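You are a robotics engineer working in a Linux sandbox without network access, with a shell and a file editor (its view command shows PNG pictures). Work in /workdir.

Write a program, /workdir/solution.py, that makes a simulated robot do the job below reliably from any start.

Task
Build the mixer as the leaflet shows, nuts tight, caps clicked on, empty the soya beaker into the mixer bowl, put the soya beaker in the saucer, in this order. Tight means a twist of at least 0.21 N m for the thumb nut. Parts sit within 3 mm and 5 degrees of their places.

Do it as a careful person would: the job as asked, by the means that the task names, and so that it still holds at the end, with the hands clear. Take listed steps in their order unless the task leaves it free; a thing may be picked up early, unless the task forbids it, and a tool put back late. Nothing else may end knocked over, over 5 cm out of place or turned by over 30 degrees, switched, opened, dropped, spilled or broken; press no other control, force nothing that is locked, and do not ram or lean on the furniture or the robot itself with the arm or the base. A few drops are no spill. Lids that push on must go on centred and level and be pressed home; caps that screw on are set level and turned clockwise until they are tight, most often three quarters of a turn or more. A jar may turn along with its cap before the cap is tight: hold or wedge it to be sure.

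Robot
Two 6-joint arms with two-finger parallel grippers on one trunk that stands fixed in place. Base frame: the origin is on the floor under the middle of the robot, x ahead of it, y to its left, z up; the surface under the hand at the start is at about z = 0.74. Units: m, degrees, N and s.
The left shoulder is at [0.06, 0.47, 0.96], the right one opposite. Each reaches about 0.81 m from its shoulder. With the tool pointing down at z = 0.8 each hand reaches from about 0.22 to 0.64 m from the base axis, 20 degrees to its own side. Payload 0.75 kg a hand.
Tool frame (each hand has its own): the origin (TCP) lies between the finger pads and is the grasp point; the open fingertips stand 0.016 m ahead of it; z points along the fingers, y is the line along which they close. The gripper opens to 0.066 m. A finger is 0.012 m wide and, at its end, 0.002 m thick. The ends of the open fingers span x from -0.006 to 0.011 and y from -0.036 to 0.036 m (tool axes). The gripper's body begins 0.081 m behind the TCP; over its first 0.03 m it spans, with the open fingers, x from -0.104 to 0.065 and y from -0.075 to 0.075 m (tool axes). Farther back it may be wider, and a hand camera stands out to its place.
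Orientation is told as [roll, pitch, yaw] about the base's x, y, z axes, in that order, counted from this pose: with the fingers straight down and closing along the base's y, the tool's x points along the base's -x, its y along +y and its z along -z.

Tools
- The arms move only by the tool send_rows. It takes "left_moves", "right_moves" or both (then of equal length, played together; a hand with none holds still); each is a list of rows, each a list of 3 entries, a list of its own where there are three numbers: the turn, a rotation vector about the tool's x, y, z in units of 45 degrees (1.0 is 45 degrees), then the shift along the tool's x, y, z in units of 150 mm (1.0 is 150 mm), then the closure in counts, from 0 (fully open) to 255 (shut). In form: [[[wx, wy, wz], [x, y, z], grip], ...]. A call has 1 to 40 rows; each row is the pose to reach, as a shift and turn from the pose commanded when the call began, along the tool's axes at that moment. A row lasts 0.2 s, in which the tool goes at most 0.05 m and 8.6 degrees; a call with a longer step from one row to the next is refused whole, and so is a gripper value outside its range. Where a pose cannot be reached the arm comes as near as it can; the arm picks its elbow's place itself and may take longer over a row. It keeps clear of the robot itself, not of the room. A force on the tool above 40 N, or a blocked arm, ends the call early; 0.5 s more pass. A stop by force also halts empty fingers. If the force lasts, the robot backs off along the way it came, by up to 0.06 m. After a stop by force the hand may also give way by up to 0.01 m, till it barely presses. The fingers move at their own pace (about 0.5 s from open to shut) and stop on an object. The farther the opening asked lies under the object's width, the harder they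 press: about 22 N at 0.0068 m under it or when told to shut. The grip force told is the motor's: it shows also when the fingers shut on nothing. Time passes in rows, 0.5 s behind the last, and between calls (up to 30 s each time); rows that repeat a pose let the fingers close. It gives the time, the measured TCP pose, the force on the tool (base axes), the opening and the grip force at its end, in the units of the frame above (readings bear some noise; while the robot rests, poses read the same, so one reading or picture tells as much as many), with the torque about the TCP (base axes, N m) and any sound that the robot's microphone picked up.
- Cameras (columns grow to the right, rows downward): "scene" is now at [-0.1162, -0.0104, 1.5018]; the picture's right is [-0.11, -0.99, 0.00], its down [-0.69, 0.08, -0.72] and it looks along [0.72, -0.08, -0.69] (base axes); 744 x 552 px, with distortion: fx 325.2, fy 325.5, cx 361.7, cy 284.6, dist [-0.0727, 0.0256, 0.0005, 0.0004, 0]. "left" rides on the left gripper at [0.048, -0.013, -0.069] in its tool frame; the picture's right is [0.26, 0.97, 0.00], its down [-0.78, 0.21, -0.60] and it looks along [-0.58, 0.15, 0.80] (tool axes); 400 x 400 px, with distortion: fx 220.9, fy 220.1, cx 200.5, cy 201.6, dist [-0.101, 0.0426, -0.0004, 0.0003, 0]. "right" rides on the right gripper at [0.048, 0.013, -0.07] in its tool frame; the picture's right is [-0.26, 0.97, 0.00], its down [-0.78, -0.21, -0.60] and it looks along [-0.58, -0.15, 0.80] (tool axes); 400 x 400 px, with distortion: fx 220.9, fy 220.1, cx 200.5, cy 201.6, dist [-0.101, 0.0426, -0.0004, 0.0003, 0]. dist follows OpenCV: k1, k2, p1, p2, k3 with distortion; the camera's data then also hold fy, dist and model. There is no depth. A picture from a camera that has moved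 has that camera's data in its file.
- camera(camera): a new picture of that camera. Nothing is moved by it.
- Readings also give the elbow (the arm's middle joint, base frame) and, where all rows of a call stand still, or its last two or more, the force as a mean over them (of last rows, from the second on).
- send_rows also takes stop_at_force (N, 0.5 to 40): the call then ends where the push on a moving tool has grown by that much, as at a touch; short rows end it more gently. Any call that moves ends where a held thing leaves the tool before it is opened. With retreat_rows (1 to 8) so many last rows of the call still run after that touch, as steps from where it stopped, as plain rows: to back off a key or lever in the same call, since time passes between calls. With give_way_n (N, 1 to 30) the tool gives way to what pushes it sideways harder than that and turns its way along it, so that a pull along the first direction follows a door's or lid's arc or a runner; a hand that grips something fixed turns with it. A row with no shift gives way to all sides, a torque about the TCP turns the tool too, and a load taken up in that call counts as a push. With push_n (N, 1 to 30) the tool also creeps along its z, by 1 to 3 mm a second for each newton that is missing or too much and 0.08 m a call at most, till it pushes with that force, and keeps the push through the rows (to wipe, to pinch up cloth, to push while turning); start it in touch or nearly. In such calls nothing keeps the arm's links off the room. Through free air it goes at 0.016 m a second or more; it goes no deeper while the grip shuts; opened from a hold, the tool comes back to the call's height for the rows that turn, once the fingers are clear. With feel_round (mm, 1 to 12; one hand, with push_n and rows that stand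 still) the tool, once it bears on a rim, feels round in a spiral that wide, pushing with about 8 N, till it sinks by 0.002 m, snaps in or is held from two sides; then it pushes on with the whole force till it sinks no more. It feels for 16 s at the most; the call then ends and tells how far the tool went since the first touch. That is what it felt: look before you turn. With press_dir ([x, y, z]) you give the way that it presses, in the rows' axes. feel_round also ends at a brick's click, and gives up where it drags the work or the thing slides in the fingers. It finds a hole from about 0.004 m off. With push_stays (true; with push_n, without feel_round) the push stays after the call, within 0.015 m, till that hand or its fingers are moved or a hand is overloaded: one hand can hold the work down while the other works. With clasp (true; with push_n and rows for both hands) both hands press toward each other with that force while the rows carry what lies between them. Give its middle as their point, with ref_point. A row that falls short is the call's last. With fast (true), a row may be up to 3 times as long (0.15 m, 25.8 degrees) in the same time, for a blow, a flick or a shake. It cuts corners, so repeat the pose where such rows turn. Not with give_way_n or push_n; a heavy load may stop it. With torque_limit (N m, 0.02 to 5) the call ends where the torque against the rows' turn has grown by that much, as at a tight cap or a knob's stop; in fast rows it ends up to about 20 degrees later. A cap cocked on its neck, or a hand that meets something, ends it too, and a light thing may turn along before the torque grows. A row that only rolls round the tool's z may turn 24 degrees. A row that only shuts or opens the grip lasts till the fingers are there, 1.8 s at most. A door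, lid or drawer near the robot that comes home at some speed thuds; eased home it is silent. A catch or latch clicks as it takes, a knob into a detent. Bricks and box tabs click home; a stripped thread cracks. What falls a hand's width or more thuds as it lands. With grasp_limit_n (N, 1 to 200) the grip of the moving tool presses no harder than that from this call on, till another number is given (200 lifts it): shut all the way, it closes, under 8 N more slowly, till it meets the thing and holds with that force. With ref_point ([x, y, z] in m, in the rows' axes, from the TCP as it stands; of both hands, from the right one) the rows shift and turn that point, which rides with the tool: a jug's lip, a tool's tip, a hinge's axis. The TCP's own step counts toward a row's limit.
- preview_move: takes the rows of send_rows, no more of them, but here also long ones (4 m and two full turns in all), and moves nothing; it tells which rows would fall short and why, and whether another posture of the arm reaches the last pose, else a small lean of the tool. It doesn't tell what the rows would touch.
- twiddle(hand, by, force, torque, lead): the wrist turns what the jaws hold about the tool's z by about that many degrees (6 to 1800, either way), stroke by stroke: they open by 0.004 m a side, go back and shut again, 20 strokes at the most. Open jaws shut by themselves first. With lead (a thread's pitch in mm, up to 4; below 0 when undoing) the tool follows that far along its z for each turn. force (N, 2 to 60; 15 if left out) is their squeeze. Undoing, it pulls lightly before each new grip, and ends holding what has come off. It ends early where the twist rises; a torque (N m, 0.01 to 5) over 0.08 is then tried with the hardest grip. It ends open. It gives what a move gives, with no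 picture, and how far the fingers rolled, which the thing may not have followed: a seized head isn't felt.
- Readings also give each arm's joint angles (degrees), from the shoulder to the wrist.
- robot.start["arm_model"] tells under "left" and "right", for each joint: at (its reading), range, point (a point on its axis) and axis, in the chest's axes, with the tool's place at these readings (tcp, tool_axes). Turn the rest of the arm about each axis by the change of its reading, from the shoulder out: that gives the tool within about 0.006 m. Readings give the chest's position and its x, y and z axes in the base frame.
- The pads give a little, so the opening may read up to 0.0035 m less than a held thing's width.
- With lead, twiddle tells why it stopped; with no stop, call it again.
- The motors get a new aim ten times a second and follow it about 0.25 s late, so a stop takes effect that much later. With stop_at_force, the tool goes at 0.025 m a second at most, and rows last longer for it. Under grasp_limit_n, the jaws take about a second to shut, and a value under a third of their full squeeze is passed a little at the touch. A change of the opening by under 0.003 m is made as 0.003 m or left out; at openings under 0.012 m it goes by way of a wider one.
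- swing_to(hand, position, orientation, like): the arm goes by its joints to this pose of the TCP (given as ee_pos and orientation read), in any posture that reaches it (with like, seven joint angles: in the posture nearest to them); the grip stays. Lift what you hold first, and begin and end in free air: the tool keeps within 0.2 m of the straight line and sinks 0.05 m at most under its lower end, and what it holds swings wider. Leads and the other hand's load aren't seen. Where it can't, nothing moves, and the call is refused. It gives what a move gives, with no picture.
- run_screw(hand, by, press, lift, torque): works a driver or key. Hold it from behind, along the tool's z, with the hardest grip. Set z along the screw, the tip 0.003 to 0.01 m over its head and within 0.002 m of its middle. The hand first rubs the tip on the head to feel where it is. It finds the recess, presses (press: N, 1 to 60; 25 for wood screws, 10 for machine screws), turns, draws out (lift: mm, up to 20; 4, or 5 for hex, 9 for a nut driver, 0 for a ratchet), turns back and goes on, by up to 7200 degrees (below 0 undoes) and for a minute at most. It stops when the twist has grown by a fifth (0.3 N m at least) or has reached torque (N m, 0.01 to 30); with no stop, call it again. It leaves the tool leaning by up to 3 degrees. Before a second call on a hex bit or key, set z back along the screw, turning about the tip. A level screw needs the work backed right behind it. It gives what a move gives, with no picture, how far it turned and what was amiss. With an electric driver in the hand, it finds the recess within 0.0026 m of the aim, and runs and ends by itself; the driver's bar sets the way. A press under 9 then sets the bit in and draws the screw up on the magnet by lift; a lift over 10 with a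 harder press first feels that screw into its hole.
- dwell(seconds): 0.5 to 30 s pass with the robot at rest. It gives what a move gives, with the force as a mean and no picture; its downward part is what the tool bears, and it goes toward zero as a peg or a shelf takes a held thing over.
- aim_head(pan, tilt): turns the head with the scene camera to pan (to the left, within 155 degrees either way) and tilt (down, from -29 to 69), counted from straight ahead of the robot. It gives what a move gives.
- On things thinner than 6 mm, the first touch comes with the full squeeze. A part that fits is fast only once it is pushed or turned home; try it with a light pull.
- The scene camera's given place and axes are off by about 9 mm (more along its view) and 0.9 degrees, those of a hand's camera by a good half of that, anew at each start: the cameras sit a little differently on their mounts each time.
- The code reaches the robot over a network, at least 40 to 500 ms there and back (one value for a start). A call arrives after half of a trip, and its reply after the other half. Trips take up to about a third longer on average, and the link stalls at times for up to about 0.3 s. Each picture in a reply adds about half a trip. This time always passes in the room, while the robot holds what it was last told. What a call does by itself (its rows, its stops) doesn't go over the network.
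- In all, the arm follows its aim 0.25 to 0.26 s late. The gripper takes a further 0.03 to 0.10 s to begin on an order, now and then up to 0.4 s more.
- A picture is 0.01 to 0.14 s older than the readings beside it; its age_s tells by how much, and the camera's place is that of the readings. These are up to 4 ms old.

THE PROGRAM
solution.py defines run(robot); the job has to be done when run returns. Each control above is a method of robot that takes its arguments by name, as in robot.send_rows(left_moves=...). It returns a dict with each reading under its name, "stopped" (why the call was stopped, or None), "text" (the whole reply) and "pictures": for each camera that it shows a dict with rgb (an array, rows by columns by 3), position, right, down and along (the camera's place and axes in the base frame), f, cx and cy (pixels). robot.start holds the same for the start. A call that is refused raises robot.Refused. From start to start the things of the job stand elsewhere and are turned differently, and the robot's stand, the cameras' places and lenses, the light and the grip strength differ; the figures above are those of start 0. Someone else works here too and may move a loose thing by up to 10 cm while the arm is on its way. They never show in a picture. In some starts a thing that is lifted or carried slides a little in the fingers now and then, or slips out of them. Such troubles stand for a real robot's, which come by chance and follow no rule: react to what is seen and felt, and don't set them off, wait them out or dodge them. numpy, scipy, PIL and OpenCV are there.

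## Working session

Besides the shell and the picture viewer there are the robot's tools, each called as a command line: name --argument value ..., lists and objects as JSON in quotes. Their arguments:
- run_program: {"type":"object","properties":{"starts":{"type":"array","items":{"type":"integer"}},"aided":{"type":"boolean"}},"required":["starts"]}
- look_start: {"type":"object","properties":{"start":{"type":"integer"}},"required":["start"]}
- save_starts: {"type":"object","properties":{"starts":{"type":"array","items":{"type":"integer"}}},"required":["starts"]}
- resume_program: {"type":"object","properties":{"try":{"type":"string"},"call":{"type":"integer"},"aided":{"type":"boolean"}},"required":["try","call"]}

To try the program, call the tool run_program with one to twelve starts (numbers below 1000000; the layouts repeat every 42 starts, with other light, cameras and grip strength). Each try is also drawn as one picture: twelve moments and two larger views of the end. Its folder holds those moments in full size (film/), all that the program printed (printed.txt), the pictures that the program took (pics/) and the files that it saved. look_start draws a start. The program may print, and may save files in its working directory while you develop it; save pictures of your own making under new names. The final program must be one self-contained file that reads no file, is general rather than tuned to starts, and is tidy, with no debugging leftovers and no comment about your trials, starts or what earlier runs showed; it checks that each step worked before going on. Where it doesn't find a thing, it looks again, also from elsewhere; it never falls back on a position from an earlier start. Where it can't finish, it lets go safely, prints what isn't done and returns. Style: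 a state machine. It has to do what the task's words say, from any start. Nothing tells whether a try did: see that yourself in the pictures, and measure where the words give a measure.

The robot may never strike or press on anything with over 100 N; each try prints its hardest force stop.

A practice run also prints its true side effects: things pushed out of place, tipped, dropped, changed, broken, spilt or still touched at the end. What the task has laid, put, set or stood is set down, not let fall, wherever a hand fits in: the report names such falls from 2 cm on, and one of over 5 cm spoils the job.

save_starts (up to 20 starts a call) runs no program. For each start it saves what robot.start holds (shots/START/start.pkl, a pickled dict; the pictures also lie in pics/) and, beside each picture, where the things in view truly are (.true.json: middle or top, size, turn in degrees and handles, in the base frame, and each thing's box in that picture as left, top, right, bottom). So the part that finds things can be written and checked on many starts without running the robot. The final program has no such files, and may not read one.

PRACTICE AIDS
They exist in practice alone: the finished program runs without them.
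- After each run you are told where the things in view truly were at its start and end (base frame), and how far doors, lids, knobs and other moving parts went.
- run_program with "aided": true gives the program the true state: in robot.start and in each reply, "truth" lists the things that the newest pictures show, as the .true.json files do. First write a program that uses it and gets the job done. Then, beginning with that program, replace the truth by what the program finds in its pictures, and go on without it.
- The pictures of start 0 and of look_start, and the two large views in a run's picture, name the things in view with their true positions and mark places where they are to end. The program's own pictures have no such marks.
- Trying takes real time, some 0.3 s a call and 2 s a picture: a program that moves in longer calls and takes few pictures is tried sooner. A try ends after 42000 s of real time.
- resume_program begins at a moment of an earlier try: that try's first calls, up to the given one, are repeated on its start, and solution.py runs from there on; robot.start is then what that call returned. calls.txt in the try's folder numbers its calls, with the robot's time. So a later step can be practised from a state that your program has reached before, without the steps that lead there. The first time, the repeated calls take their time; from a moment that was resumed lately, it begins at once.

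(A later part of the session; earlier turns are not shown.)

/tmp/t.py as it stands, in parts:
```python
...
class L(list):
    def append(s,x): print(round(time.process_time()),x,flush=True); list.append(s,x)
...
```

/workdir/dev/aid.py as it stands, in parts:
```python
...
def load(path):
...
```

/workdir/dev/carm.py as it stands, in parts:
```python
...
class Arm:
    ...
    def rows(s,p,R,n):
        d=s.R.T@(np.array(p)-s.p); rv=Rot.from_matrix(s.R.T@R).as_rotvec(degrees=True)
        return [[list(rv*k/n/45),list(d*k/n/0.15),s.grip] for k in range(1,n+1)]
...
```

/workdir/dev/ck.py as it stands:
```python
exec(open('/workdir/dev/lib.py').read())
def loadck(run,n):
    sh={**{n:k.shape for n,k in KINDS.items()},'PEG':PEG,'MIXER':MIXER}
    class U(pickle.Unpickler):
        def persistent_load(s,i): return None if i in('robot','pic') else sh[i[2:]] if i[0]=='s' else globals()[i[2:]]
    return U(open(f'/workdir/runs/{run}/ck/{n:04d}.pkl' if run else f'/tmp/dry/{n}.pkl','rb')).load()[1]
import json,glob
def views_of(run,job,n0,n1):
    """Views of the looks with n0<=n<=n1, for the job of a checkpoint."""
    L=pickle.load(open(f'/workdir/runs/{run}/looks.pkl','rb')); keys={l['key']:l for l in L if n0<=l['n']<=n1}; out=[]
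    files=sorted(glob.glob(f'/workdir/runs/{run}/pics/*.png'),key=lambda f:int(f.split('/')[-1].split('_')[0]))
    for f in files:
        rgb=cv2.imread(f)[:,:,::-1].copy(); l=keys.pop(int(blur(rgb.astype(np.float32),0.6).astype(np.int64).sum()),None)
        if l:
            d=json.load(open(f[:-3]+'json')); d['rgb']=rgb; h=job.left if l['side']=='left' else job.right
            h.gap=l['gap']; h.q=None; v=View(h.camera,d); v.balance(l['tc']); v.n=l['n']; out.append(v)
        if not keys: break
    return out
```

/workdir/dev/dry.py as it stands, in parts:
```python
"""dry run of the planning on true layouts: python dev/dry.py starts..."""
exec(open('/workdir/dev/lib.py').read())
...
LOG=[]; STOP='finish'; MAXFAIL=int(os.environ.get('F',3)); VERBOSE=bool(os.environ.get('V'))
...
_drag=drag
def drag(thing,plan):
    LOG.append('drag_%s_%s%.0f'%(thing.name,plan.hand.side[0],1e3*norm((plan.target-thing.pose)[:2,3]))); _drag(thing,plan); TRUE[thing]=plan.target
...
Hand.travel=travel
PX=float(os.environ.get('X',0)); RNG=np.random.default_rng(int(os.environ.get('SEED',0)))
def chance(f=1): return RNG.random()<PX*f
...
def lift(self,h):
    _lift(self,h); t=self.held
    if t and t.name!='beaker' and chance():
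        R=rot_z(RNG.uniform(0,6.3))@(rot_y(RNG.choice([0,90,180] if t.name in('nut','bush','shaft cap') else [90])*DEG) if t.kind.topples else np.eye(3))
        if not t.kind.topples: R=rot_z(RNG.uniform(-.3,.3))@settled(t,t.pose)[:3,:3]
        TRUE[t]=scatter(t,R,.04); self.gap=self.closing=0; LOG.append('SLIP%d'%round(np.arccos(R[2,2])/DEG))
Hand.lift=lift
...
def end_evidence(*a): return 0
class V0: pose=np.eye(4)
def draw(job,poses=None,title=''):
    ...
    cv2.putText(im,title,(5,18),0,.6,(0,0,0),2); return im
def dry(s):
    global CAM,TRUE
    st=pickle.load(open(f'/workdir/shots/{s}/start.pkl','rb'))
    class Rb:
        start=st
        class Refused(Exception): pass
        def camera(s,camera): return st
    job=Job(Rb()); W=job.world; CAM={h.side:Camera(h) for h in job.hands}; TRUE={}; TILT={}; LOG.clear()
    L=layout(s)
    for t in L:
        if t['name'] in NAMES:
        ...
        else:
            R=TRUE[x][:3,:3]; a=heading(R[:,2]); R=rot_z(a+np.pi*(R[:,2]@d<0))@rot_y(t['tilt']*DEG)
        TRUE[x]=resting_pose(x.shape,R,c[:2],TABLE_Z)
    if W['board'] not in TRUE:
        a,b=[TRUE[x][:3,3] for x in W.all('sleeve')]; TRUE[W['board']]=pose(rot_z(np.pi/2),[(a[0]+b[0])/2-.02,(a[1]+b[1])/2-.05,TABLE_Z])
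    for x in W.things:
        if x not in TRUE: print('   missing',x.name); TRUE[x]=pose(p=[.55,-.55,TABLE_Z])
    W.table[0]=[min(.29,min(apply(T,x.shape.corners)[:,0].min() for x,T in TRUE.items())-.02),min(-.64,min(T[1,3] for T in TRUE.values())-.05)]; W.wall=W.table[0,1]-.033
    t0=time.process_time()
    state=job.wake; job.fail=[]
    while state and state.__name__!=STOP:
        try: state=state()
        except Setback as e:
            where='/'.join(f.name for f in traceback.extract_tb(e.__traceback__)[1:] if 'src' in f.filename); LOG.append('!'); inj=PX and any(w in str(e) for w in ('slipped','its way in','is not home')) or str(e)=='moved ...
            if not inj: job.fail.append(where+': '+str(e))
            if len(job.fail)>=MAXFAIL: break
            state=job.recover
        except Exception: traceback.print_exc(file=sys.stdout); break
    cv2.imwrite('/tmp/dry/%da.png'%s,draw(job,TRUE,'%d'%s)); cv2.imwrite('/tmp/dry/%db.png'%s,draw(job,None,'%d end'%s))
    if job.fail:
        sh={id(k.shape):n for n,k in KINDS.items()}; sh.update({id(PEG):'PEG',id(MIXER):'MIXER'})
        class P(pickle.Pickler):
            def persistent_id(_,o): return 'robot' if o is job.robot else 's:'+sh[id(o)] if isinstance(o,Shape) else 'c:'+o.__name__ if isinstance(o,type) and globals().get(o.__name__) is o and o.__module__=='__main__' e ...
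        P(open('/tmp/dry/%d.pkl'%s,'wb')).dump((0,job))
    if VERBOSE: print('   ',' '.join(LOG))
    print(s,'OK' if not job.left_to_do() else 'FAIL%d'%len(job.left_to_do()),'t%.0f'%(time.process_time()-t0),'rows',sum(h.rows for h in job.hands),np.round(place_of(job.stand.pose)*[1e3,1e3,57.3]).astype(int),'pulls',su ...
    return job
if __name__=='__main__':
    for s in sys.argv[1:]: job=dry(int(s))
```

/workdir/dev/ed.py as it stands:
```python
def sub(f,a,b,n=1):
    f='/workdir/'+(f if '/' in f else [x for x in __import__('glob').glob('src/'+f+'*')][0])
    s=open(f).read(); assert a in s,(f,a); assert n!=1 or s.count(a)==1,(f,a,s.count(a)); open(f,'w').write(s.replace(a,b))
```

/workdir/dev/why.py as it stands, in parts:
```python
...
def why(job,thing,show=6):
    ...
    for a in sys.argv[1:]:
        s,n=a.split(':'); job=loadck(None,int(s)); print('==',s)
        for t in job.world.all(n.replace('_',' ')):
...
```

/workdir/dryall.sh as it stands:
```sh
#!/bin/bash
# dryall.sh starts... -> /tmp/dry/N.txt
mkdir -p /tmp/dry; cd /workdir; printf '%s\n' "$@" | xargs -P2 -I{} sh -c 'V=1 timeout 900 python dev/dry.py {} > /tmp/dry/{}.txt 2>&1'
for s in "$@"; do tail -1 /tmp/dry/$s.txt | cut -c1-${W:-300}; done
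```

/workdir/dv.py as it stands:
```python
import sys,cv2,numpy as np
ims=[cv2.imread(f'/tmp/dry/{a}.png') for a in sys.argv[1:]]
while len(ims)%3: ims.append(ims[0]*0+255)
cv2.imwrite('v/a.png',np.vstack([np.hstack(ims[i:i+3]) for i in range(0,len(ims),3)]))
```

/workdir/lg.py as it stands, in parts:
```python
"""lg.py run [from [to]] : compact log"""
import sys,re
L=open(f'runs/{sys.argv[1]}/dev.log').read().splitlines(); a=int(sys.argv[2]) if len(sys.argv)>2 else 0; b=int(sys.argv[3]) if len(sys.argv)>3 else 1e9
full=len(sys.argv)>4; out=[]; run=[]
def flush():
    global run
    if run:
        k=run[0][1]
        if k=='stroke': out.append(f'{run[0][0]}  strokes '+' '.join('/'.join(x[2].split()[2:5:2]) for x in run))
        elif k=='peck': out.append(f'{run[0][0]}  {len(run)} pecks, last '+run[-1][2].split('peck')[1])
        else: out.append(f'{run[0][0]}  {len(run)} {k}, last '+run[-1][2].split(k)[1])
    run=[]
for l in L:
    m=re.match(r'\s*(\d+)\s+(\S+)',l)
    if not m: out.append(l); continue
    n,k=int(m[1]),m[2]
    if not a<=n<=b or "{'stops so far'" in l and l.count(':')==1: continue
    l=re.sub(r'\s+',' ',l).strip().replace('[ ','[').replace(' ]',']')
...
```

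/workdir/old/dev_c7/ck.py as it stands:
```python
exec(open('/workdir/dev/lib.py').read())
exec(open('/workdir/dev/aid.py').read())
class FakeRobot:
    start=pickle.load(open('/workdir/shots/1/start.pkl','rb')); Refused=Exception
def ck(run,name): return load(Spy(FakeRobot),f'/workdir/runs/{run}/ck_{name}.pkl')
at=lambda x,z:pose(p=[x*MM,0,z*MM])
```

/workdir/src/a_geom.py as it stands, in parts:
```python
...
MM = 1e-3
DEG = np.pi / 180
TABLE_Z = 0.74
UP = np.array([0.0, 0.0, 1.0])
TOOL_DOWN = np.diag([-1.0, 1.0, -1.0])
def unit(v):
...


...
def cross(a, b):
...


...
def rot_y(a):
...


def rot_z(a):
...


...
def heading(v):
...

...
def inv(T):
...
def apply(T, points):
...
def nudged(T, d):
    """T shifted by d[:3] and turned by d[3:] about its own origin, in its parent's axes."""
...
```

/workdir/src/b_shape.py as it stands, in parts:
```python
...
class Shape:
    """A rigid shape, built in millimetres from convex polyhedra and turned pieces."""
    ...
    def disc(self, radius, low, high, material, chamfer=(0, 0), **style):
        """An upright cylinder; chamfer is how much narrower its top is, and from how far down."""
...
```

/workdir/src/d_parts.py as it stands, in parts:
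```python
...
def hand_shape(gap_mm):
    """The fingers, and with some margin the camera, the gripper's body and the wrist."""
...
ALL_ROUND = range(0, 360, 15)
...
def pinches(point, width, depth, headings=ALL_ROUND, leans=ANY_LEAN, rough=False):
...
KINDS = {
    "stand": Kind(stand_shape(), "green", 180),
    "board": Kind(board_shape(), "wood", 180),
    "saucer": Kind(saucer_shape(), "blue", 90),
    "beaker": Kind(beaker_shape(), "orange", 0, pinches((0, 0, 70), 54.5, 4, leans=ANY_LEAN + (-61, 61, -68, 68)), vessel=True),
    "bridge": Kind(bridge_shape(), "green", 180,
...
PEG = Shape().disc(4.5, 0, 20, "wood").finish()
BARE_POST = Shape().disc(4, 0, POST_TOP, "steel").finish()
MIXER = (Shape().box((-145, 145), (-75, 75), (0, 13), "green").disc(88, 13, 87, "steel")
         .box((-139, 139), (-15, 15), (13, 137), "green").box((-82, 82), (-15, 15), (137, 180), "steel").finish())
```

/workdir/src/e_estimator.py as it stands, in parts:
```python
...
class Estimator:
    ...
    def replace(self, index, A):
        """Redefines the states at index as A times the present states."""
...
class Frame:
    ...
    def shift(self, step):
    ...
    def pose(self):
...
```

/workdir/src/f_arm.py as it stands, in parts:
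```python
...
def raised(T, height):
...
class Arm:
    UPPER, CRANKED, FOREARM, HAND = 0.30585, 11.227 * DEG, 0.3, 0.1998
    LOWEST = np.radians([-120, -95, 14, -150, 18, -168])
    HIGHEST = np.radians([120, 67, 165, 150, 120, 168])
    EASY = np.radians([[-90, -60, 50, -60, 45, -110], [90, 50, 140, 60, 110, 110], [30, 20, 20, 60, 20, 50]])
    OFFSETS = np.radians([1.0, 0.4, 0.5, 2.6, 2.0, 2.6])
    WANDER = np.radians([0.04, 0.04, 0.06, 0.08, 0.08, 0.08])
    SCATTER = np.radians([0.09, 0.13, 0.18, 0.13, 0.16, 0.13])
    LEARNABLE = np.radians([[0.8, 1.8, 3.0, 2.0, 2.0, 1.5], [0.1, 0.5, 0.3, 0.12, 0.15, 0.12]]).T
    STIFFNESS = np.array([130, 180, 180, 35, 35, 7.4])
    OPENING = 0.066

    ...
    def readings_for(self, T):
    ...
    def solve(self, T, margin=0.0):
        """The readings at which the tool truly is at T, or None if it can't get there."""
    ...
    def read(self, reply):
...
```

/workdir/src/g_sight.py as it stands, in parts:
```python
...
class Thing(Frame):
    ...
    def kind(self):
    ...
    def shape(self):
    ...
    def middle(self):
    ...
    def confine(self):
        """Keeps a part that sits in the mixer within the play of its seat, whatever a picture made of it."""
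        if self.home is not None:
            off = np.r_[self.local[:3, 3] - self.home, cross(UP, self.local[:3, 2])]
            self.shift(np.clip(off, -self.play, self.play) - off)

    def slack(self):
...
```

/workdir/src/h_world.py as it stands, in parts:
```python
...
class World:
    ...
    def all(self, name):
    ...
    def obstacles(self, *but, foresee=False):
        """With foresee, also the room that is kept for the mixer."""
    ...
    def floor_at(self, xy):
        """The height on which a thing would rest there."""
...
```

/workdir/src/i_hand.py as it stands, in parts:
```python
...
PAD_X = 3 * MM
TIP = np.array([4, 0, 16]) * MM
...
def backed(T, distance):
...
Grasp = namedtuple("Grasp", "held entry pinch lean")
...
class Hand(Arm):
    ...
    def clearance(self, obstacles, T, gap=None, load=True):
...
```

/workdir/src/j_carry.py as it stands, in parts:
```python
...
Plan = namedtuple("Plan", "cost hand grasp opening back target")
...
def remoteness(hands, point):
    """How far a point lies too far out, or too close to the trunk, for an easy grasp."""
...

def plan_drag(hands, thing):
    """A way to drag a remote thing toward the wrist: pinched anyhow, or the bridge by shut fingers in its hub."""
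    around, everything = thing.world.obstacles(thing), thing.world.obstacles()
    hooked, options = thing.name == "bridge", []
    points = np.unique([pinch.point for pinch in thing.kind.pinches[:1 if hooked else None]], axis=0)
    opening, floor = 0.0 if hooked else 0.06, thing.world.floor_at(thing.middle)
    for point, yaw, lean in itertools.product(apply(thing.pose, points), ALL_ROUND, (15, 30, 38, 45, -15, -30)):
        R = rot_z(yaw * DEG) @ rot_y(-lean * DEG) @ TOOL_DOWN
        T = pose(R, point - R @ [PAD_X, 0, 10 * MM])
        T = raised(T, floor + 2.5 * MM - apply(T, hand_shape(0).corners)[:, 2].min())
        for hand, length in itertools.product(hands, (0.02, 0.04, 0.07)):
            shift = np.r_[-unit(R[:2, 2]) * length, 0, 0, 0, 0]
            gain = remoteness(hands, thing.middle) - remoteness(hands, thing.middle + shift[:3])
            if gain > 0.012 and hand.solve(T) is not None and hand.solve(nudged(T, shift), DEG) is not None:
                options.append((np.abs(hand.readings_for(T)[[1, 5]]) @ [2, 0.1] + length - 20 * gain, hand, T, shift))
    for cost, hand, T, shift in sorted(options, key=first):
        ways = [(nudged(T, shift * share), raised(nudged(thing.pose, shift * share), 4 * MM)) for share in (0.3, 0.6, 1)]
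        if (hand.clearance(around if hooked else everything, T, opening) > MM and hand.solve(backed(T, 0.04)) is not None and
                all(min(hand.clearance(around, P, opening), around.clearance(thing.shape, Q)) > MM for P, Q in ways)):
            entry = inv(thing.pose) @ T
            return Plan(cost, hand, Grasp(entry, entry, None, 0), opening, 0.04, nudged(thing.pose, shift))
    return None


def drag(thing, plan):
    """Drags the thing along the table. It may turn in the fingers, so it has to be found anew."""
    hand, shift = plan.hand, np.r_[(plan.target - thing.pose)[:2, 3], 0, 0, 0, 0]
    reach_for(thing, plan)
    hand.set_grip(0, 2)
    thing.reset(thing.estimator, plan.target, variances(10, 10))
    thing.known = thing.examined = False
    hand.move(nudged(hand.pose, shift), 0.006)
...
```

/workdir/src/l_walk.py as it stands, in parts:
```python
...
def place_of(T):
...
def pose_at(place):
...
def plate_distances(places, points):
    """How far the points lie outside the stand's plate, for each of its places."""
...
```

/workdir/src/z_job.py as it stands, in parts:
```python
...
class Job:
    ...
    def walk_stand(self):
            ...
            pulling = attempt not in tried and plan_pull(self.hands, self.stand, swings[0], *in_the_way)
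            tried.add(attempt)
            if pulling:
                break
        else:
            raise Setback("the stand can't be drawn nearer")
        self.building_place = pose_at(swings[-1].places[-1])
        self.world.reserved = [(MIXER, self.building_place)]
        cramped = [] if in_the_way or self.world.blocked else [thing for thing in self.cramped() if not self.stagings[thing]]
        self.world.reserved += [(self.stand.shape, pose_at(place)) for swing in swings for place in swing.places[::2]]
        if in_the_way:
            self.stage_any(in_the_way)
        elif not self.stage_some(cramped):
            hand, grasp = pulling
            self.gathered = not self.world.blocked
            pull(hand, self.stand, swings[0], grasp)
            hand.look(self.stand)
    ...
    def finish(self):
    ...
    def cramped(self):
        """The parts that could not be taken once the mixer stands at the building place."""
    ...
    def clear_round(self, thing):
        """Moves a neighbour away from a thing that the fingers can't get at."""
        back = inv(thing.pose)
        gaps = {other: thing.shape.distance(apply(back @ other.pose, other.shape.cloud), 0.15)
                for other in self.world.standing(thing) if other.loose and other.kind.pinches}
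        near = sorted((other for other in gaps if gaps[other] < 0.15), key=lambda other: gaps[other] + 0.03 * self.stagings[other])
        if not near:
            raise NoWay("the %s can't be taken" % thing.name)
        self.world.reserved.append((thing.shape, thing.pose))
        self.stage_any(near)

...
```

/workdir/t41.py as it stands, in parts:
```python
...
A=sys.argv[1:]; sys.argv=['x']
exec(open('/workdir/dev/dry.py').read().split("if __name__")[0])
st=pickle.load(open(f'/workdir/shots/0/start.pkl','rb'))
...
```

```bash
cd /workdir && free -m; cat /sys/fs/cgroup/memory.max /sys/fs/cgroup/memory.peak /sys/fs/cgroup/memory.events 2>/dev/null; dmesg 2>/dev/null | tail -5; python - <<'E'
s=open('dev/dry.py').read()
s=s.replace("round(np.arccos(R[2,2])/DEG)","round(np.arccos(np.clip(R[2,2],-1,1))/DEG)")
s=s.replace("""def dry(s):
    global CAM,TRUE
""","""def setup_ck(a):
    global CAM,TRUE
    run,n=a.split(':'); sh={**{n:k.shape for n,k in KINDS.items()},'PEG':PEG,'MIXER':MIXER}
    class Rb:
        class Refused(Exception): pass
    rb=Rb()
    class U(pickle.Unpickler):
        def persistent_load(s,i): return rb if i=='robot' else None if i=='pic' else sh[i[2:]] if i[0]=='s' else globals()[i[2:]]
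    job=U(open(f'/workdir/runs/{run}/ck/{int(n):04d}.pkl','rb')).load()[1]; TRUE={t:t.pose for t in job.world.things}; LOG.clear()
    for h in job.hands: h.closing=.026; h.rows=0
    return job,job.choose
def setup(s):
    global CAM,TRUE
""")
s=s.replace("""    t0=time.process_time()
    state=job.wake; job.fail=[]
""","""    J=float(os.environ.get('J',0))
    if J:
        g=RNG.normal(0,.005*J,2)
        for x in W.things: TRUE[x]=nudged(TRUE[x],np.r_[g+RNG.normal(0,.001*J,2),0,0,0,RNG.normal(0,.01*J)])
        W.table[0]+=g+RNG.normal(0,.004*J,2); W.wall=W.table[0,1]-.033
        for h in job.hands: h.errors[:6]=RNG.normal(0,1,6)*np.radians([.7,.25,.35,2.2,1.5,2.3])*J
    return job,job.wake
def dry(s):
    job,state=setup_ck(s) if ':' in s else setup(int(s)); t0=time.process_time(); job.fail=[]
""")
s=s.replace("'/tmp/dry/%da.png'%s,draw(job,TRUE,'%d'%s)","'/tmp/dry/%sa.png'%s,draw(job,TRUE,s)").replace("'/tmp/dry/%db.png'%s,draw(job,None,'%d end'%s)","'/tmp/dry/%sb.png'%s,draw(job,None,s+' end')").replace("'/tmp/dry/%d.pkl'%s","'/tmp/dry/%s.pkl'%s").replace("job=dry(int(s))","job=dry(s)")
s=s.replace("'rows',sum(h.rows","'mem',__import__('resource').getrusage(0).ru_maxrss//1000,'rows',sum(h.rows")
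s=s.replace("RNG=np.random.default_rng(int(os.environ.get('SEED',0)))","RNG=np.random.default_rng([int(os.environ.get('SEED',0)),*map(ord,sys.argv[-1])])")
open('dev/dry.py','w').write(s)
s=open('dev/why.py').read().replace("s,n=a.split(':'); job=loadck(None,int(s))","s,n=a.rsplit(':',1); job=loadck(None,s)"); open('dev/why.py','w').write(s)
E
F=2 ./dryall.sh 062_start19:39 062_start12:43; cat /tmp/dry/062_start19:39.txt | cut -c1-500; python dev/why.py 062_start12:43:bridge
```

```text
               total        used        free      shared  buff/cache   available
Mem:            3984         322        3599          13         292        3661
Swap:              0           0           0
062_start19:39 OK t101 mem 539 rows 4525 [ 436 -118  129] pulls 2 moves 4 ['beaker:l5.1>(310,363)'] walk_stand/stage_any: the bridge can't be moved
062_start12:43 FAIL13 t17 mem 471 rows 20 [ 487 -107   90] pulls 0 moves -1  walk_stand/stage_any: the bridge can't be moved
    nut:r0.1>(464,-348) ! paddle:r0.3>(548,-552) crank_cap:r2.0>(428,-595) pullr-11 bridge:r2.0>(608,-432) pullr-32 bowl:l0.4 paddle:r0.0 sleeve:r0.1 sleeve:r0.0 bridge:r0.1 bush:r0.3 nut:r0.3 nut:r0.1 crank:r0.0 crank_cap:r1.6 shaft_cap:r0.2 beaker:l5.1>(310,363)
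062_start19:39 OK t101 mem 539 rows 4525 [ 436 -118  129] pulls 2 moves 4 ['beaker:l5.1>(310,363)'] walk_stand/stage_any: the bridge can't be moved
== 062_start12:43
bridge [ 308. -135.  744.] z [-0.   -0.01  1.  ] x [0.06 1.   0.01] near: [('stand', 79), ('board', 35), ('sleeve', 87), ('nut', 56), ('nut', 30)] wall 598
left 110 25
    lean24 w42 p[0. 0. 5.] q[ -64   63   48  -14   48 -138] over-1(j2) clear-0.8(table) acc=-
    lean24 w42 p[0. 0. 5.] q[ -66   61   53   -5   42 -159] over-4(j2) clear-0.8(table) acc=-
    lean30 w12 p[ 0. 15.  5.] q[ -65   58   61  -22   36 -130] over-6(j2) clear-1.0(table) acc=-
    lean30 w12 p[  0. -15.   5.] q[ -62   62   53  -22   41 -129] over-3(j2) clear-1.0(table) acc=-
right 110 106
    lean0 w12 p[ 0. 15.  5.] q[ 56  33 106   1  39 -28] over-19(j5) clear0.5(table) acc=None
    lean0 w12 p[ 0. 15.  5.] q[ 56  32 107   1  39 151] over-14(j6) clear0.5(table) acc=None
    lean0 w42 p[0. 0. 5.] q[ 54  34 104   1  41 -30] over-20(j5) clear0.5(table) acc=None
    lean0 w42 p[0. 0. 5.] q[ 54  33 105   1  40 150] over-16(j6) clear0.5(table) acc=None
```

```bash
cd /workdir && python - <<'E'
exec(open('dev/ed.py').read())
sub('g_sight','''        """Keeps a part that sits in the mixer within the play of its seat, whatever a picture made of it."""
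        if self.home is not None:
            off = np.r_[self.local[:3, 3] - self.home, cross(UP, self.local[:3, 2])]
            self.shift(np.clip(off, -self.play, self.play) - off)
''','''        """Keeps it within the play of its seat, or out of the table, whatever a picture made of it."""
        tilt = cross(UP, self.local[:3, 2])
        if self.home is not None:
            off = np.r_[self.local[:3, 3] - self.home, tilt]
            self.shift(np.clip(off, -self.play, self.play) - off)
        elif self.loose and self.known:
            sunk = TABLE_Z - (apply(self.pose, self.shape.corners)[:, 2].min() if self.kind.topples else self.pose[2, 3])
            self.shift(np.r_[UP * max(sunk, 0), tilt * (self.kind.topples - 1)])
''')
E
cat src/e_estimator.py | sed -n 45,90p; ls runs/062_start16/ck | head -20 | tr '\n' ' '; python lg.py 062_start16 0 440 | grep "== " | cut -c1-100; cat > t56.py <<'E'
import sys; sys.argv=['x']
exec(open('/workdir/dev/dry.py').read().replace("__name__=='__main__'","0"))
ims=[]
for n in (39,157,196,240,264,282):
    n=min(int(f[:4]) for f in os.listdir('runs/062_start16/ck') if int(f[:4])>=n)
    job,_=setup_ck('062_start16:%d'%n); c=job.world['crank']; ims.append(draw(job,None,str(n)))
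    print(n,c.middle*1e3,heading(c.pose[:,0])/DEG,job.world['leaflet'].pose[:2,3],bool(plan_drag(job.hands,c)),job.right.errors[:6]/DEG,job.right.errors[12:]*1e3)
cv2.imwrite('v/a.png',np.vstack([np.hstack(ims[:3]),np.hstack(ims[3:])]))
E
python t56.py
```

```text
class Frame:
    """An estimated pose that rides on a parent: the base, a hand or another thing."""

    def __init__(self, estimator, parent, local, covariance):
        self.estimator, self.parent, self.local = estimator, parent, local
        self.index = estimator.enrol(self, covariance)

    def shift(self, step):
        self.local = nudged(self.local, step)

    def locate(self):
        """The pose in the base frame, and its twist for each state of the filter."""
        outer, J = self.parent.locate()
        T = outer @ self.local
        J[:, self.index] += twist_map(outer[:3, :3], T[:3, 3])
        return T, J

    @property
    def pose(self):
        return self.parent.pose @ self.local

    def attach(self, parent):
        self.local, A = relative(self, parent)
        self.estimator.replace(self.index, A)
        self.parent = parent

    def loosen(self, covariance):
        self.estimator.P[self.index, self.index] += covariance

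    def reset(self, parent, local, covariance):
        self.parent, self.local = parent, local
        self.estimator.replace(self.index, 0)
        self.loosen(covariance)


def relative(frame, viewer):
    """The pose of frame in viewer's frame, and its nudge for each state of the filter."""
    (T, J), (outer, Jo) = frame.locate(), viewer.locate()
    return inv(outer) @ T, np.linalg.solve(twist_map(outer[:3, :3], T[:3, 3]), J - Jo)


0039.pkl 0060.pkl 0086.pkl 0113.pkl 0134.pkl 0157.pkl 0180.pkl 0196.pkl 0218.pkl 0240.pkl 0264.pkl 0282.pkl 0290.pkl 0297.pkl 0317.pkl 0339.pkl 0356.pkl 0374.pkl 0394.pkl 0416.pkl 0 == wake (fit the bowl) t 0
18 == survey (fit the bowl) t 18
39 == gather (fit the bowl) t 70
39 == walk_stand (fit the bowl) t 70 [503.2 -21.6 95.9]
60 == walk_stand (fit the bowl) t 143 [503. -21.8 95.9]
86 == walk_stand (fit the bowl) t 206 [503. -21.7 95.8]
113 == walk_stand (fit the bowl) t 270 [504.1 -21. 95.9]
134 == gather (fit the bowl) t 314
134 == walk_stand (fit the bowl) t 314 [462.3 -10.7 113.1]
157 == gather (fit the bowl) t 366
157 == walk_stand (fit the bowl) t 366 [397.6 -64. 81.9]
157 == walk_stand (fit the bowl) t 366 [397.6 -64. 81.9]
180 == walk_stand (fit the bowl) t 422 [399.1 -65.4 82.1]
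196 == walk_stand (fit the bowl) t 467 [409.2 -67.8 87.1]
218 == walk_stand (fit the bowl) t 518 [460.9 -85.9 63.1]
240 == walk_stand (fit the bowl) t 563 [446.3 -86.1 68.7]
264 == walk_stand (fit the bowl) t 615 [517.5 -82.9 97.5]
282 == walk_stand (fit the bowl) t 656 [536.9 -74.7 106.4]
287 == recover (fit the bowl) t 678
290 == seek (fit the bowl) t 684
297 == walk_stand (fit the bowl) t 698 [536.9 -74.7 106.4]
317 == walk_stand (fit the bowl) t 744 [536.9 -74.8 106.3]
339 == walk_stand (fit the bowl) t 797 [487.7 -78.9 126.7]
356 == walk_stand (fit the bowl) t 845 [479.6 -86.5 131.7]
374 == walk_stand (fit the bowl) t 891 [488.8 -79.9 136.3]
394 == walk_stand (fit the bowl) t 935 [467. -113.7 120.]
416 == walk_stand (fit the bowl) t 983 [519.5 -104.7 97.7]
438 == walk_stand (fit the bowl) t 1025 [451.5 -140.7 128.7]
438 == gather (fit the bowl) t 1025
438 == make_room (fit the bowl) t 1025
438 == fetch (fit the bowl) t 1025
39 [673.24  -54.42  756.895] 82.08362430821067 [0.836 0.061] False [ 0.208  0.361 -0.471  0.754 -2.077  1.814] [-1.953 -1.184  1.717]
157 [672.864 -55.198 756.732] 82.52387321243022 [0.836 0.061] False [ 0.357  0.432 -0.55   0.723 -1.994  1.864] [-3.123 -1.783  1.498]
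196 [673.138 -55.429 756.65 ] 82.3751952543271 [0.836 0.061] False [ 0.354  0.429 -0.574  0.704 -2.002  1.86 ] [-3.097 -1.839  1.388]
240 [673.088 -55.218 756.631] 82.37633645248165 [0.836 0.061] False [ 0.318  0.459 -0.548  0.717 -2.082  1.816] [-3.063 -1.636  1.663]
264 [673.346 -55.484 756.602] 82.35379765885334 [0.836 0.061] False [ 0.293  0.464 -0.555  0.713 -2.07   1.809] [-3.081 -1.657  1.616]
282 [673.662 -55.644 756.476] 82.41268364618496 [0.836 0.061] False [ 0.291  0.435 -0.535  0.71  -2.07   1.812] [-2.973 -1.755  1.456]
```

View /workdir/v/a.png

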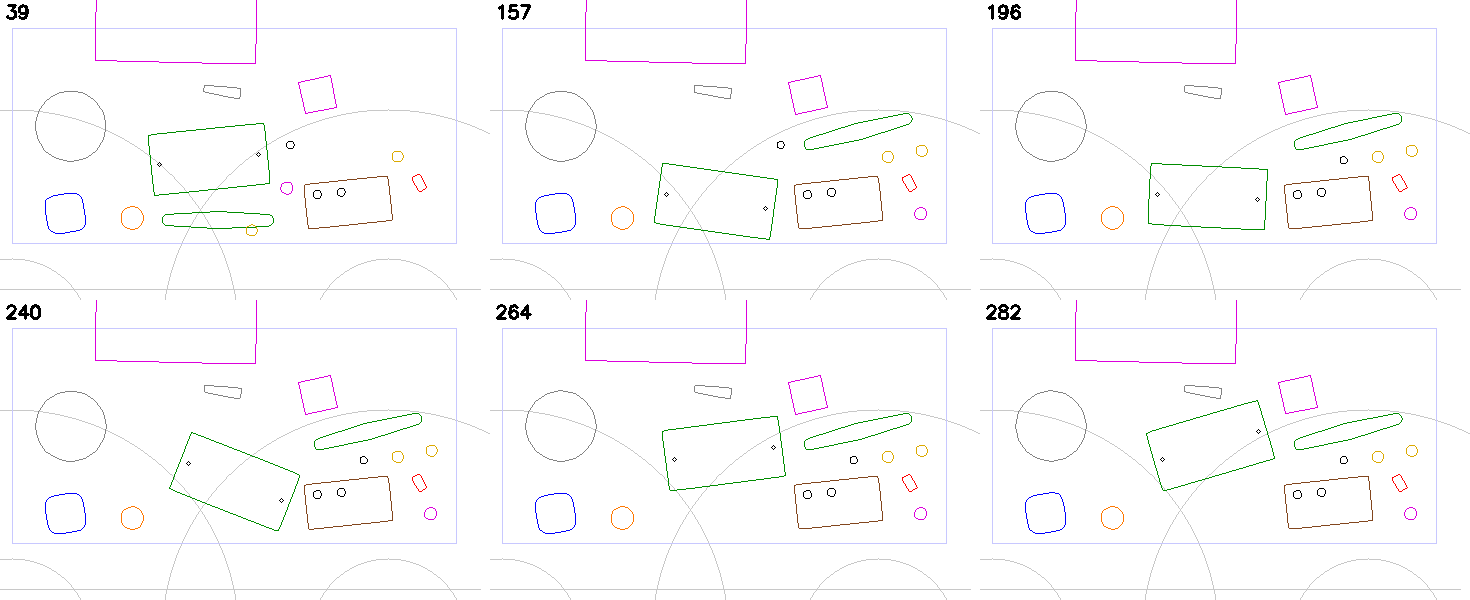

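```bash
cd /workdir && cat > t56.py <<'E'
import sys; sys.argv=['x']
exec(open('/workdir/dev/dry.py').read().replace("__name__=='__main__'","0"))
st=pickle.load(open('shots/16/start.pkl','rb')); m=st['arm_model']['right']
print([ (j['range']) for j in (m['joints'] if 'joints' in m else m)])
job,_=setup_ck('062_start16:157'); thing=job.world['crank']; hand=job.right; ev=job.world.obstacles()
points = np.unique([pinch.point for pinch in thing.kind.pinches], axis=0); rows=[]
for point, yaw, lean in itertools.product(apply(thing.pose, points), ALL_ROUND, (15, 30, 38, 45, 52, -15, -30)):
    R = rot_z(yaw * DEG) @ rot_y(-lean * DEG) @ TOOL_DOWN
    T = pose(R, point - R @ [PAD_X, 0, 10 * MM])
    T = raised(T, TABLE_Z + 2.5 * MM - apply(T, hand_shape(0).corners)[:, 2].min())
    q=hand.readings_for(T)/DEG; rows.append((q[1],yaw,lean,point*1e3,T[:3,3]*1e3,q,hand.clearance(ev,T,.06)*1e3,apply(T,TIP)[2]*1e3))
np.set_printoptions(precision=1,suppress=True,linewidth=200)
for r in sorted(rows,key=first)[:14]: print(*r[1:])
E
python t56.py; python dev/why.py 2>/dev/null
```

```text
  File "/workdir/t56.py", line 4, in <module>
    print([ (j['range']) for j in (m['joints'] if 'joints' in m else m)])
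             ~^^^^^^^^^
TypeError: string indices must be integers, not 'str'
```

```bash
cd /workdir && sed -i "s/^print(\[ (j.*/print({k:v for k,v in m.items() if 'range' in k} or str(m)[:900])/" t56.py; python t56.py
```

```text
{'range': [[-175.0, 175.0], [-104.0, 70.0], [0.0, 0.0], [2.0, 178.0], [-175.0, 175.0], [-105.0, 126.0], [-175.0, 175.0]]}
30 52 [668.5 -88.4 748.7] [663.3 -91.4 762.3] [ 32.3  64.9  54.8 -14.7  10.7  13.6] 2.4999999999999467 749.294459120507
30 52 [668.5 -88.4 746.7] [663.3 -91.4 762.3] [ 32.3  64.9  54.8 -14.7  10.7  13.6] 2.4999999999999467 749.294459120507
45 52 [668.5 -88.4 748.7] [664.2 -92.7 762.3] [ 28.   66.1  52.1  49.4  19.  -61.2] 2.4999999999999467 749.294459120507
45 52 [668.5 -88.4 746.7] [664.2 -92.7 762.3] [ 28.   66.1  52.1  49.4  19.  -61.2] 2.4999999999999467 749.294459120507
15 52 [668.5 -88.4 748.7] [662.7 -90.  762.3] [ 36.6  67.2  49.9 -54.1  23.4  63.4] -0.7334947458567178 749.294459120507
15 52 [668.5 -88.4 746.7] [662.7 -90.  762.3] [ 36.6  67.2  49.9 -54.1  23.4  63.4] -0.7325022091081643 749.294459120507
30 45 [668.5 -88.4 748.7] [664.2 -90.9 760.2] [32.3 67.3 46.1 -5.7 23.7  4.5] 2.4999999999999467 746.0355339059327
30 45 [668.5 -88.4 746.7] [664.2 -90.9 760.2] [32.3 67.3 46.1 -5.7 23.7  4.5] 2.4999999999999467 746.0355339059327
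45 45 [668.5 -88.4 748.7] [665.  -91.9 760.2] [ 28.5  68.8  43.1  25.2  28.7 -36.9] 2.4999999999999467 746.0355339059327
45 45 [668.5 -88.4 746.7] [665.  -91.9 760.2] [ 28.5  68.8  43.1  25.2  28.7 -36.9] 2.4999999999999467 746.0355339059327
30 52 [671.6 -64.6 748.7] [666.4 -67.6 762.3] [ 34.2  69.1  45.8 -15.8  15.7  15.5] -0.0033232541434627394 749.294459120507
30 52 [671.6 -64.6 746.7] [666.4 -67.6 762.3] [ 34.2  69.1  45.8 -15.8  15.7  15.5] -0.003065744297750181 749.294459120507
15 45 [668.5 -88.4 748.7] [663.7 -89.7 760.2] [ 35.9  70.   40.7 -31.4  32.1  40.7] -1.1114037444509284 746.0355339059327
15 45 [668.5 -88.4 746.7] [663.7 -89.7 760.2] [ 35.9  70.   40.7 -31.4  32.1  40.7] -1.1126729484508129 746.0355339059327
```

```bash
cd /workdir && python - <<'E'
exec(open('dev/ed.py').read())
sub('f_arm','[120, 67, 165, 150, 120, 168]','[120, 68, 165, 150, 120, 168]')
sub('j_carry','(15, 30, 38, 45, -15, -30)','(15, 30, 38, 44, 48, -15, -30)')
sub('j_carry','hand.solve(T) is not None and hand.solve(nudged(T, shift), DEG)','hand.solve(T, -DEG) is not None and hand.solve(nudged(T, shift), DEG)')
E
cat /tmp/dry/14.txt | cut -c1-600; python dev/why.py 14:crank_cap; python dv.py 14a 14b; F=2 ./dryall.sh 062_start16:157 062_start12:39;  cat /tmp/dry/062_start16:157.txt | cut -c1-500
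```

```text
    bridge:r1.0>(572,-432) crank_cap:r2.3>(324,-189) paddle:r0.6>(584,-312) pulll41 pullr-24 bowl:l0.5 STUCK ! paddle:r0.0 sleeve:r0.0 sleeve:r0.0 bridge:r0.1 bush:r0.2 nut:r0.1 SLIP90 ! nut:r2.2 MOVED ! nut:r2.1 MOVED ! nut:r2.3 nut:r0.1 crank:r0.3 crank_cap:r2.5 SLIP90 ! shaft_cap:r0.3>(476,-408) ! ! ! !
14 FAIL4 t54 rows 4490 [ 435 -121  127] pulls 2 moves 3  fetch/clear_round: the crank cap can't be taken
062_start16:157 FAIL5 t72 mem 391 rows 3128 [ 458 -119  130] pulls 5 moves 0  fetch/clear_round: the crank can't be taken
062_start12:39 FAIL13 t17 mem 471 rows 66 [ 487 -107   90] pulls 0 moves -1  walk_stand/stage_any: the bridge can't be moved
    shaft_cap:r0.3>(500,-408) drag_crank_r20 pullr6 pullr-24 pullr32 pulll24 pullr11 bowl:l0.9 paddle:r0.7 sleeve:r0.1 sleeve:r0.0 bridge:r0.0 bush:r0.4 nut:r0.1 nut:r0.1 ! !
062_start16:157 FAIL5 t72 mem 391 rows 3128 [ 458 -119  130] pulls 5 moves 0  fetch/clear_round: the crank can't be takenTraceback (most recent call last):
  File "/workdir/dev/why.py", line 20, in <module>
    s,n=a.rsplit(':',1); job=loadck(None,s); print('==',s)
                             ~~~~~~^^^^^^^^
  File "<string>", line 6, in loadck
  File "<string>", line 5, in persistent_load
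KeyError: 'V0'
```

```bash
cd /workdir && python - <<'E'
exec(open('dev/ed.py').read())
sub('z_job','self.cramped() if not self.stagings[thing]]','self.cramped() if self.stagings[thing] < 3]')
s=open('dev/dry.py').read()
s=s.replace("class V0: pose=np.eye(4)","V0=__import__('types').SimpleNamespace(pose=np.eye(4))").replace("    for h in job.hands: h.closing=.026; h.rows=0\n","    for h in job.hands: h.closing=.026; h.rows=0\n    for t in job.world.things: t.confine()\n")
open('dev/dry.py','w').write(s)
E
F=2 ./dryall.sh 062_start16:157 062_start12:39;  cat /tmp/dry/062_start16:157.txt | cut -c1-500; sed -i "s/else globals()\[i\[2:\]\]/else globals().get(i[2:],dict)/" dev/ck.py; python dev/why.py 14:crank_cap; python dv.py 14a 14b
```

```text
062_start16:157 OK t105 mem 408 rows 5242 [ 455 -126  128] pulls 6 moves 2 ['beaker:l5.3>(367,337)']
062_start12:39 OK t35 mem 477 rows 4604 [ 406 -137  131] pulls 1 moves 4 ['beaker:l4.8>(323,282)']
    shaft_cap:r0.3>(500,-408) drag_crank_r20 drag_crank_r70 crank:r2.8>(401,-516) pullr6 pullr-24 pullr41 pulll11 pullr-11 pullr24 bowl:l1.4 paddle:r0.7 sleeve:r0.0 sleeve:r0.0 bridge:r0.0 bush:r0.4 nut:r0.1 nut:r0.1 crank:r0.2 crank_cap:r2.0 shaft_cap:r0.2 beaker:l5.3>(367,337)
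062_start16:157 OK t105 mem 408 rows 5242 [ 455 -126  128] pulls 6 moves 2 ['beaker:l5.3>(367,337)']
== 14
crank cap [ 328. -159.  751.] z [ 0.63 -0.78  0.  ] x [ 0. -0. -1.] near: [('stand', 23), ('bowl', 35), ('sleeve', 91), ('paddle', 47)] wall 522
left 88 8
    lean38 w21 p[ 0.  0. 24.] q[-70  63  51  23  31 -35] over-2(j2) clear-2.8(bowl) acc=-
    lean45 w21 p[ 0.  0. 24.] q[-71  61  60  41  21 -54] over-1(j5) clear-3.0(trunk/forearm) acc=-
    lean30 w21 p[ 0.  0. 24.] q[-69  69  36  12  47 -24] over3(j2) clear-3.7(bowl) acc=-
    lean53 w21 p[ 0.  0. 24.] q[-72  60  66  82  16 -95] over4(j5) clear-6.9(trunk/forearm) acc=-
right 88 77
    lean15 w38 p[ 0.  0. 19.] q[ 51  27 118  -9  20  20] over0(j5) clear4.2(table) acc=-
    lean46 w38 p[ 0.  0. 19.] q[ 57  29 116 -33  29  47] over-8(j5) clear-0.2(table) acc=-
    lean46 w38 p[ 0.  0. 19.] q[ 44  27 120  29  20 -22] over1(j5) clear-0.2(table) acc=-
    lean38 w21 p[ 0.  0. 24.] q[ 65  43  95 -37  66 139] over-23(j2) clear-2.8(bowl) acc=-
```

View /workdir/v/a.png

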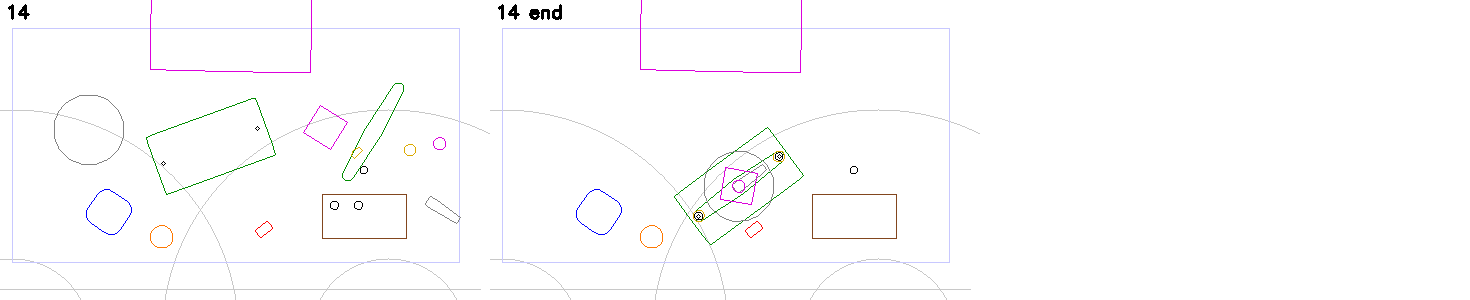

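```bash
cd /workdir && python - <<'E'
exec(open('dev/ed.py').read())
s=open('src/j_carry.py').read()
a=s.index('def plan_drag'); b=s.index('def drag(')
new='''def plan_drag(hands, thing):
    """A way to drag a thing toward the wrist, in from afar or out from beside the stand:
    pinched anyhow, or the bridge by shut fingers in its hub."""
    world, hooked, options = thing.world, thing.name == "bridge", []
    around, everything = world.obstacles(thing), world.obstacles()

    def trouble(point):
        return remoteness(hands, point) + 0.6 * max(0, 0.1 - plate_distances(place_of(world["stand"].pose), point[None, :2])[0])

    points = np.unique([pinch.point for pinch in thing.kind.pinches[:1 if hooked else None]], axis=0)
    for point, yaw, lean in itertools.product(apply(thing.pose, points), ALL_ROUND, (15, 30, 38, 44, 48, -15, -30)):
        R = rot_z(yaw * DEG) @ rot_y(-lean * DEG) @ TOOL_DOWN
        T = pose(R, point - R @ [PAD_X, 0, 10 * MM])
        T = raised(T, world.floor_at(thing.middle) + 2.5 * MM - apply(T, hand_shape(0).corners)[:, 2].min())
        for hand, length in itertools.product(hands, (0.02, 0.04, 0.07)):
            shift = np.r_[-unit(R[:2, 2]) * length, 0, 0, 0, 0]
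            gain = trouble(thing.middle) - trouble(thing.middle + shift[:3])
            gain = max(gain, remoteness(hands, thing.middle) - remoteness(hands, thing.middle + shift[:3]))
            if gain > 0.01 and hand.solve(T, -DEG) is not None and hand.solve(nudged(T, shift), DEG) is not None:
                cost = np.abs(hand.readings_for(T)[[1, 5]]) @ [2, 0.1] + length - 20 * gain
                options += [(cost - 20 * opening, hand, T, shift, opening) for opening in ([0] if hooked else [0.06, 0.042])]
    for cost, hand, T, shift, opening in sorted(options, key=first):
        ways = [(nudged(T, shift * share), raised(nudged(thing.pose, shift * share), 4 * MM)) for share in (0.3, 0.6, 1)]
        if (hand.clearance(around if hooked else everything, T, opening) > MM and hand.solve(backed(T, 0.04)) is not None and
                all(min(hand.clearance(around, P, opening), around.clearance(thing.shape, Q)) > MM for P, Q in ways)):
            entry = inv(thing.pose) @ T
            return Plan(cost, hand, Grasp(entry, entry, None, 0), opening, 0.04, nudged(thing.pose, shift))
    return None


'''
open('src/j_carry.py','w').write(s[:a]+new+s[b:])
s=open('dev/dry.py').read()
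s=s.replace("job=U(open(f'/workdir/runs/{run}/ck/{int(n):04d}.pkl','rb'))","job=U(open(f'/tmp/dry/{n}.pkl' if run=='d' else f'/workdir/runs/{run}/ck/{int(n):04d}.pkl','rb'))").replace("else globals()[i[2:]]\n    job=U","else globals().get(i[2:],dict)\n    job=U")
s=s.replace("    for h in job.hands: h.closing=.026; h.rows=0\n","    for h in job.hands: h.closing=.026; h.rows=0\n    if run=='d': job.stagings.clear()\n")
open('dev/dry.py','w').write(s)
E
F=2 ./dryall.sh d:14 d:0;  cat /tmp/dry/d:14.txt /tmp/dry/d:0.txt| cut -c1-500
```

```text
d:14 OK t12 mem 185 rows 1581 [ 435 -121  127] pulls 0 moves 0 ['beaker:l4.9>(371,229)']
d:0 OK t17 mem 298 rows 2397 [ 457 -118  -49] pulls 0 moves 1 ['nut:r4.7>(464,-583)', 'beaker:l5.1>(392,325)']
    drag_crank cap_r70 crank_cap:r1.6 shaft_cap:r0.2 beaker:l4.9>(371,229)
d:14 OK t12 mem 185 rows 1581 [ 435 -121  127] pulls 0 moves 0 ['beaker:l4.9>(371,229)']
    drag_nut_l40 nut:r4.7>(464,-583) nut:r1.8 crank:r0.1 crank_cap:r1.7 shaft_cap:r0.2 beaker:l5.1>(392,325)
d:0 OK t17 mem 298 rows 2397 [ 457 -118  -49] pulls 0 moves 1 ['nut:r4.7>(464,-583)', 'beaker:l5.1>(392,325)']
```

```bash
cd /workdir && python - <<'E'
exec(open('dev/ed.py').read())
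sub('z_job','self.world.reserved.append((thing.shape, thing.pose))','self.world.reserved.append((ELBOW_ROOM, pose_at(np.r_[thing.middle[:2], 0])))')
sub('d_parts','BARE_POST =','ELBOW_ROOM = Shape(8.0).disc(110, 0, 1, "wood").finish()\nBARE_POST =')
import re
for f in ('dev/aid.py','dev/ck.py','dev/dry.py'):
    s=open(f).read(); s=s.replace("'MIXER':MIXER}","'MIXER':MIXER,'ER':ELBOW_ROOM}").replace("id(MIXER):'MIXER'}","id(MIXER):'MIXER',id(ELBOW_ROOM):'ER'}"); open(f,'w').write(s)
E
(J=1 F=3 SEED=2 W=200 ./dryall.sh $(seq 0 41) > /tmp/jit.txt 2>&1); cat /tmp/jit.txt
```

```text
Still running in the background as job /tmp/bash_jobs.1000/48eec2fc9ecb (pid 15332).
```

```bash
cd /workdir && sed 's/ rows [0-9]*//; s/\[ *[0-9]* *-[0-9]* *-*[0-9]*\]//' /tmp/jit.txt | cut -c1-190
```

```text
0 OK t107 mem 397  pulls 6 moves 4 ['beaker:l4.7>(388,328)']
1 OK t49 mem 569  pulls 2 moves 3 
2 OK t68 mem 455  pulls 4 moves 4 ['beaker:l4.8>(361,247)']
3 OK t63 mem 619  pulls 4 moves 4 ['beaker:l4.7>(314,231)']
4 OK t63 mem 1401  pulls 2 moves 4 
5 OK t56 mem 464  pulls 4 moves 3 ['beaker:l4.8>(340,282)']
6 OK t40 mem 447  pulls 3 moves 2 
7 OK t56 mem 475  pulls 3 moves 3 ['beaker:l4.6>(318,308)']
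8 OK t39 mem 480  pulls 2 moves 2 
9 OK t67 mem 474  pulls 2 moves 5 ['bowl:l5.1>(476,83)', 'beaker:r6.7>(375,158)']
10 OK t107 mem 380  pulls 5 moves 6 ['crank:r22.2>(544,-315)', 'beaker:r5.8>(355,182)']
11 OK t50 mem 492  pulls 4 moves 2 
12 OK t35 mem 448  pulls 1 moves 3 
13 OK t27 mem 446  pulls 2 moves 1 
14 OK t50 mem 448  pulls 2 moves 3 ['beaker:l4.9>(360,231)']
15 OK t71 mem 500  pulls 2 moves 5 
16 OK t102 mem 603  pulls 6 moves 5 ['beaker:l5.1>(365,330)']
17 OK t42 mem 539  pulls 1 moves 3 
18 OK t67 mem 464  pulls 2 moves 4 
19 OK t61 mem 522  pulls 2 moves 6 ['beaker:r5.4>(476,-396)', 'beaker:r4.8>(475,-395)']
20 OK t99 mem 402  pulls 7 moves 5 ['beaker:r5.6>(371,166)']
21 FAIL13 t107 mem 373 [579   2  92] pulls 0 moves 9  walk_stand/stage_any/stage: there is no handier place for the paddle
22 FAIL13 t43 mem 474  pulls 0 moves 0  walk_stand/stage_any: the crank cap can't be moved
23 OK t31 mem 390  pulls 2 moves 1 
24 OK t68 mem 416  pulls 3 moves 2 ['beaker:l4.8>(372,335)']
25 OK t51 mem 497  pulls 2 moves 3 
26 OK t112 mem 471  pulls 6 moves 3 ['beaker:l5.2>(428,309)']
27 FAIL13 t132 mem 415 [535  35  92] pulls 0 moves 11  walk_stand/stage_any/stage: there is no handier place for the paddle
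28 OK t70 mem 461  pulls 3 moves 4 ['crank_cap:r5.6', 'beaker:l4.6>(334,204)']
29 OK t72 mem 496  pulls 5 moves 3 
30 OK t68 mem 455  pulls 3 moves 5 ['beaker:l4.7>(290,367)']
31 OK t58 mem 440  pulls 3 moves 3 
32 OK t96 mem 468  pulls 4 moves 6 ['beaker:l6.1>(368,59)', 'beaker:r4.6>(367,60)']
33 OK t75 mem 522  pulls 4 moves 3 ['crank_cap:r4.9']
34 OK t97 mem 563  pulls 6 moves 2 ['beaker:l5.5>(371,353)']
35 OK t38 mem 452  pulls 3 moves 2 ['beaker:l4.9>(367,306)']
36 OK t95 mem 653  pulls 4 moves 5 ['beaker:r5.3>(343,184)']
37 OK t42 mem 449  pulls 2 moves 4 ['beaker:l5.3>(311,258)']
38 OK t52 mem 482  pulls 4 moves 2 
39 OK t46 mem 444  pulls 3 moves 2 
40 OK t54 mem 450  pulls 3 moves 3 ['beaker:l4.9>(368,266)']
41 OK t67 mem 521  pulls 3 moves 3 ['crank_cap:r5.2']
```

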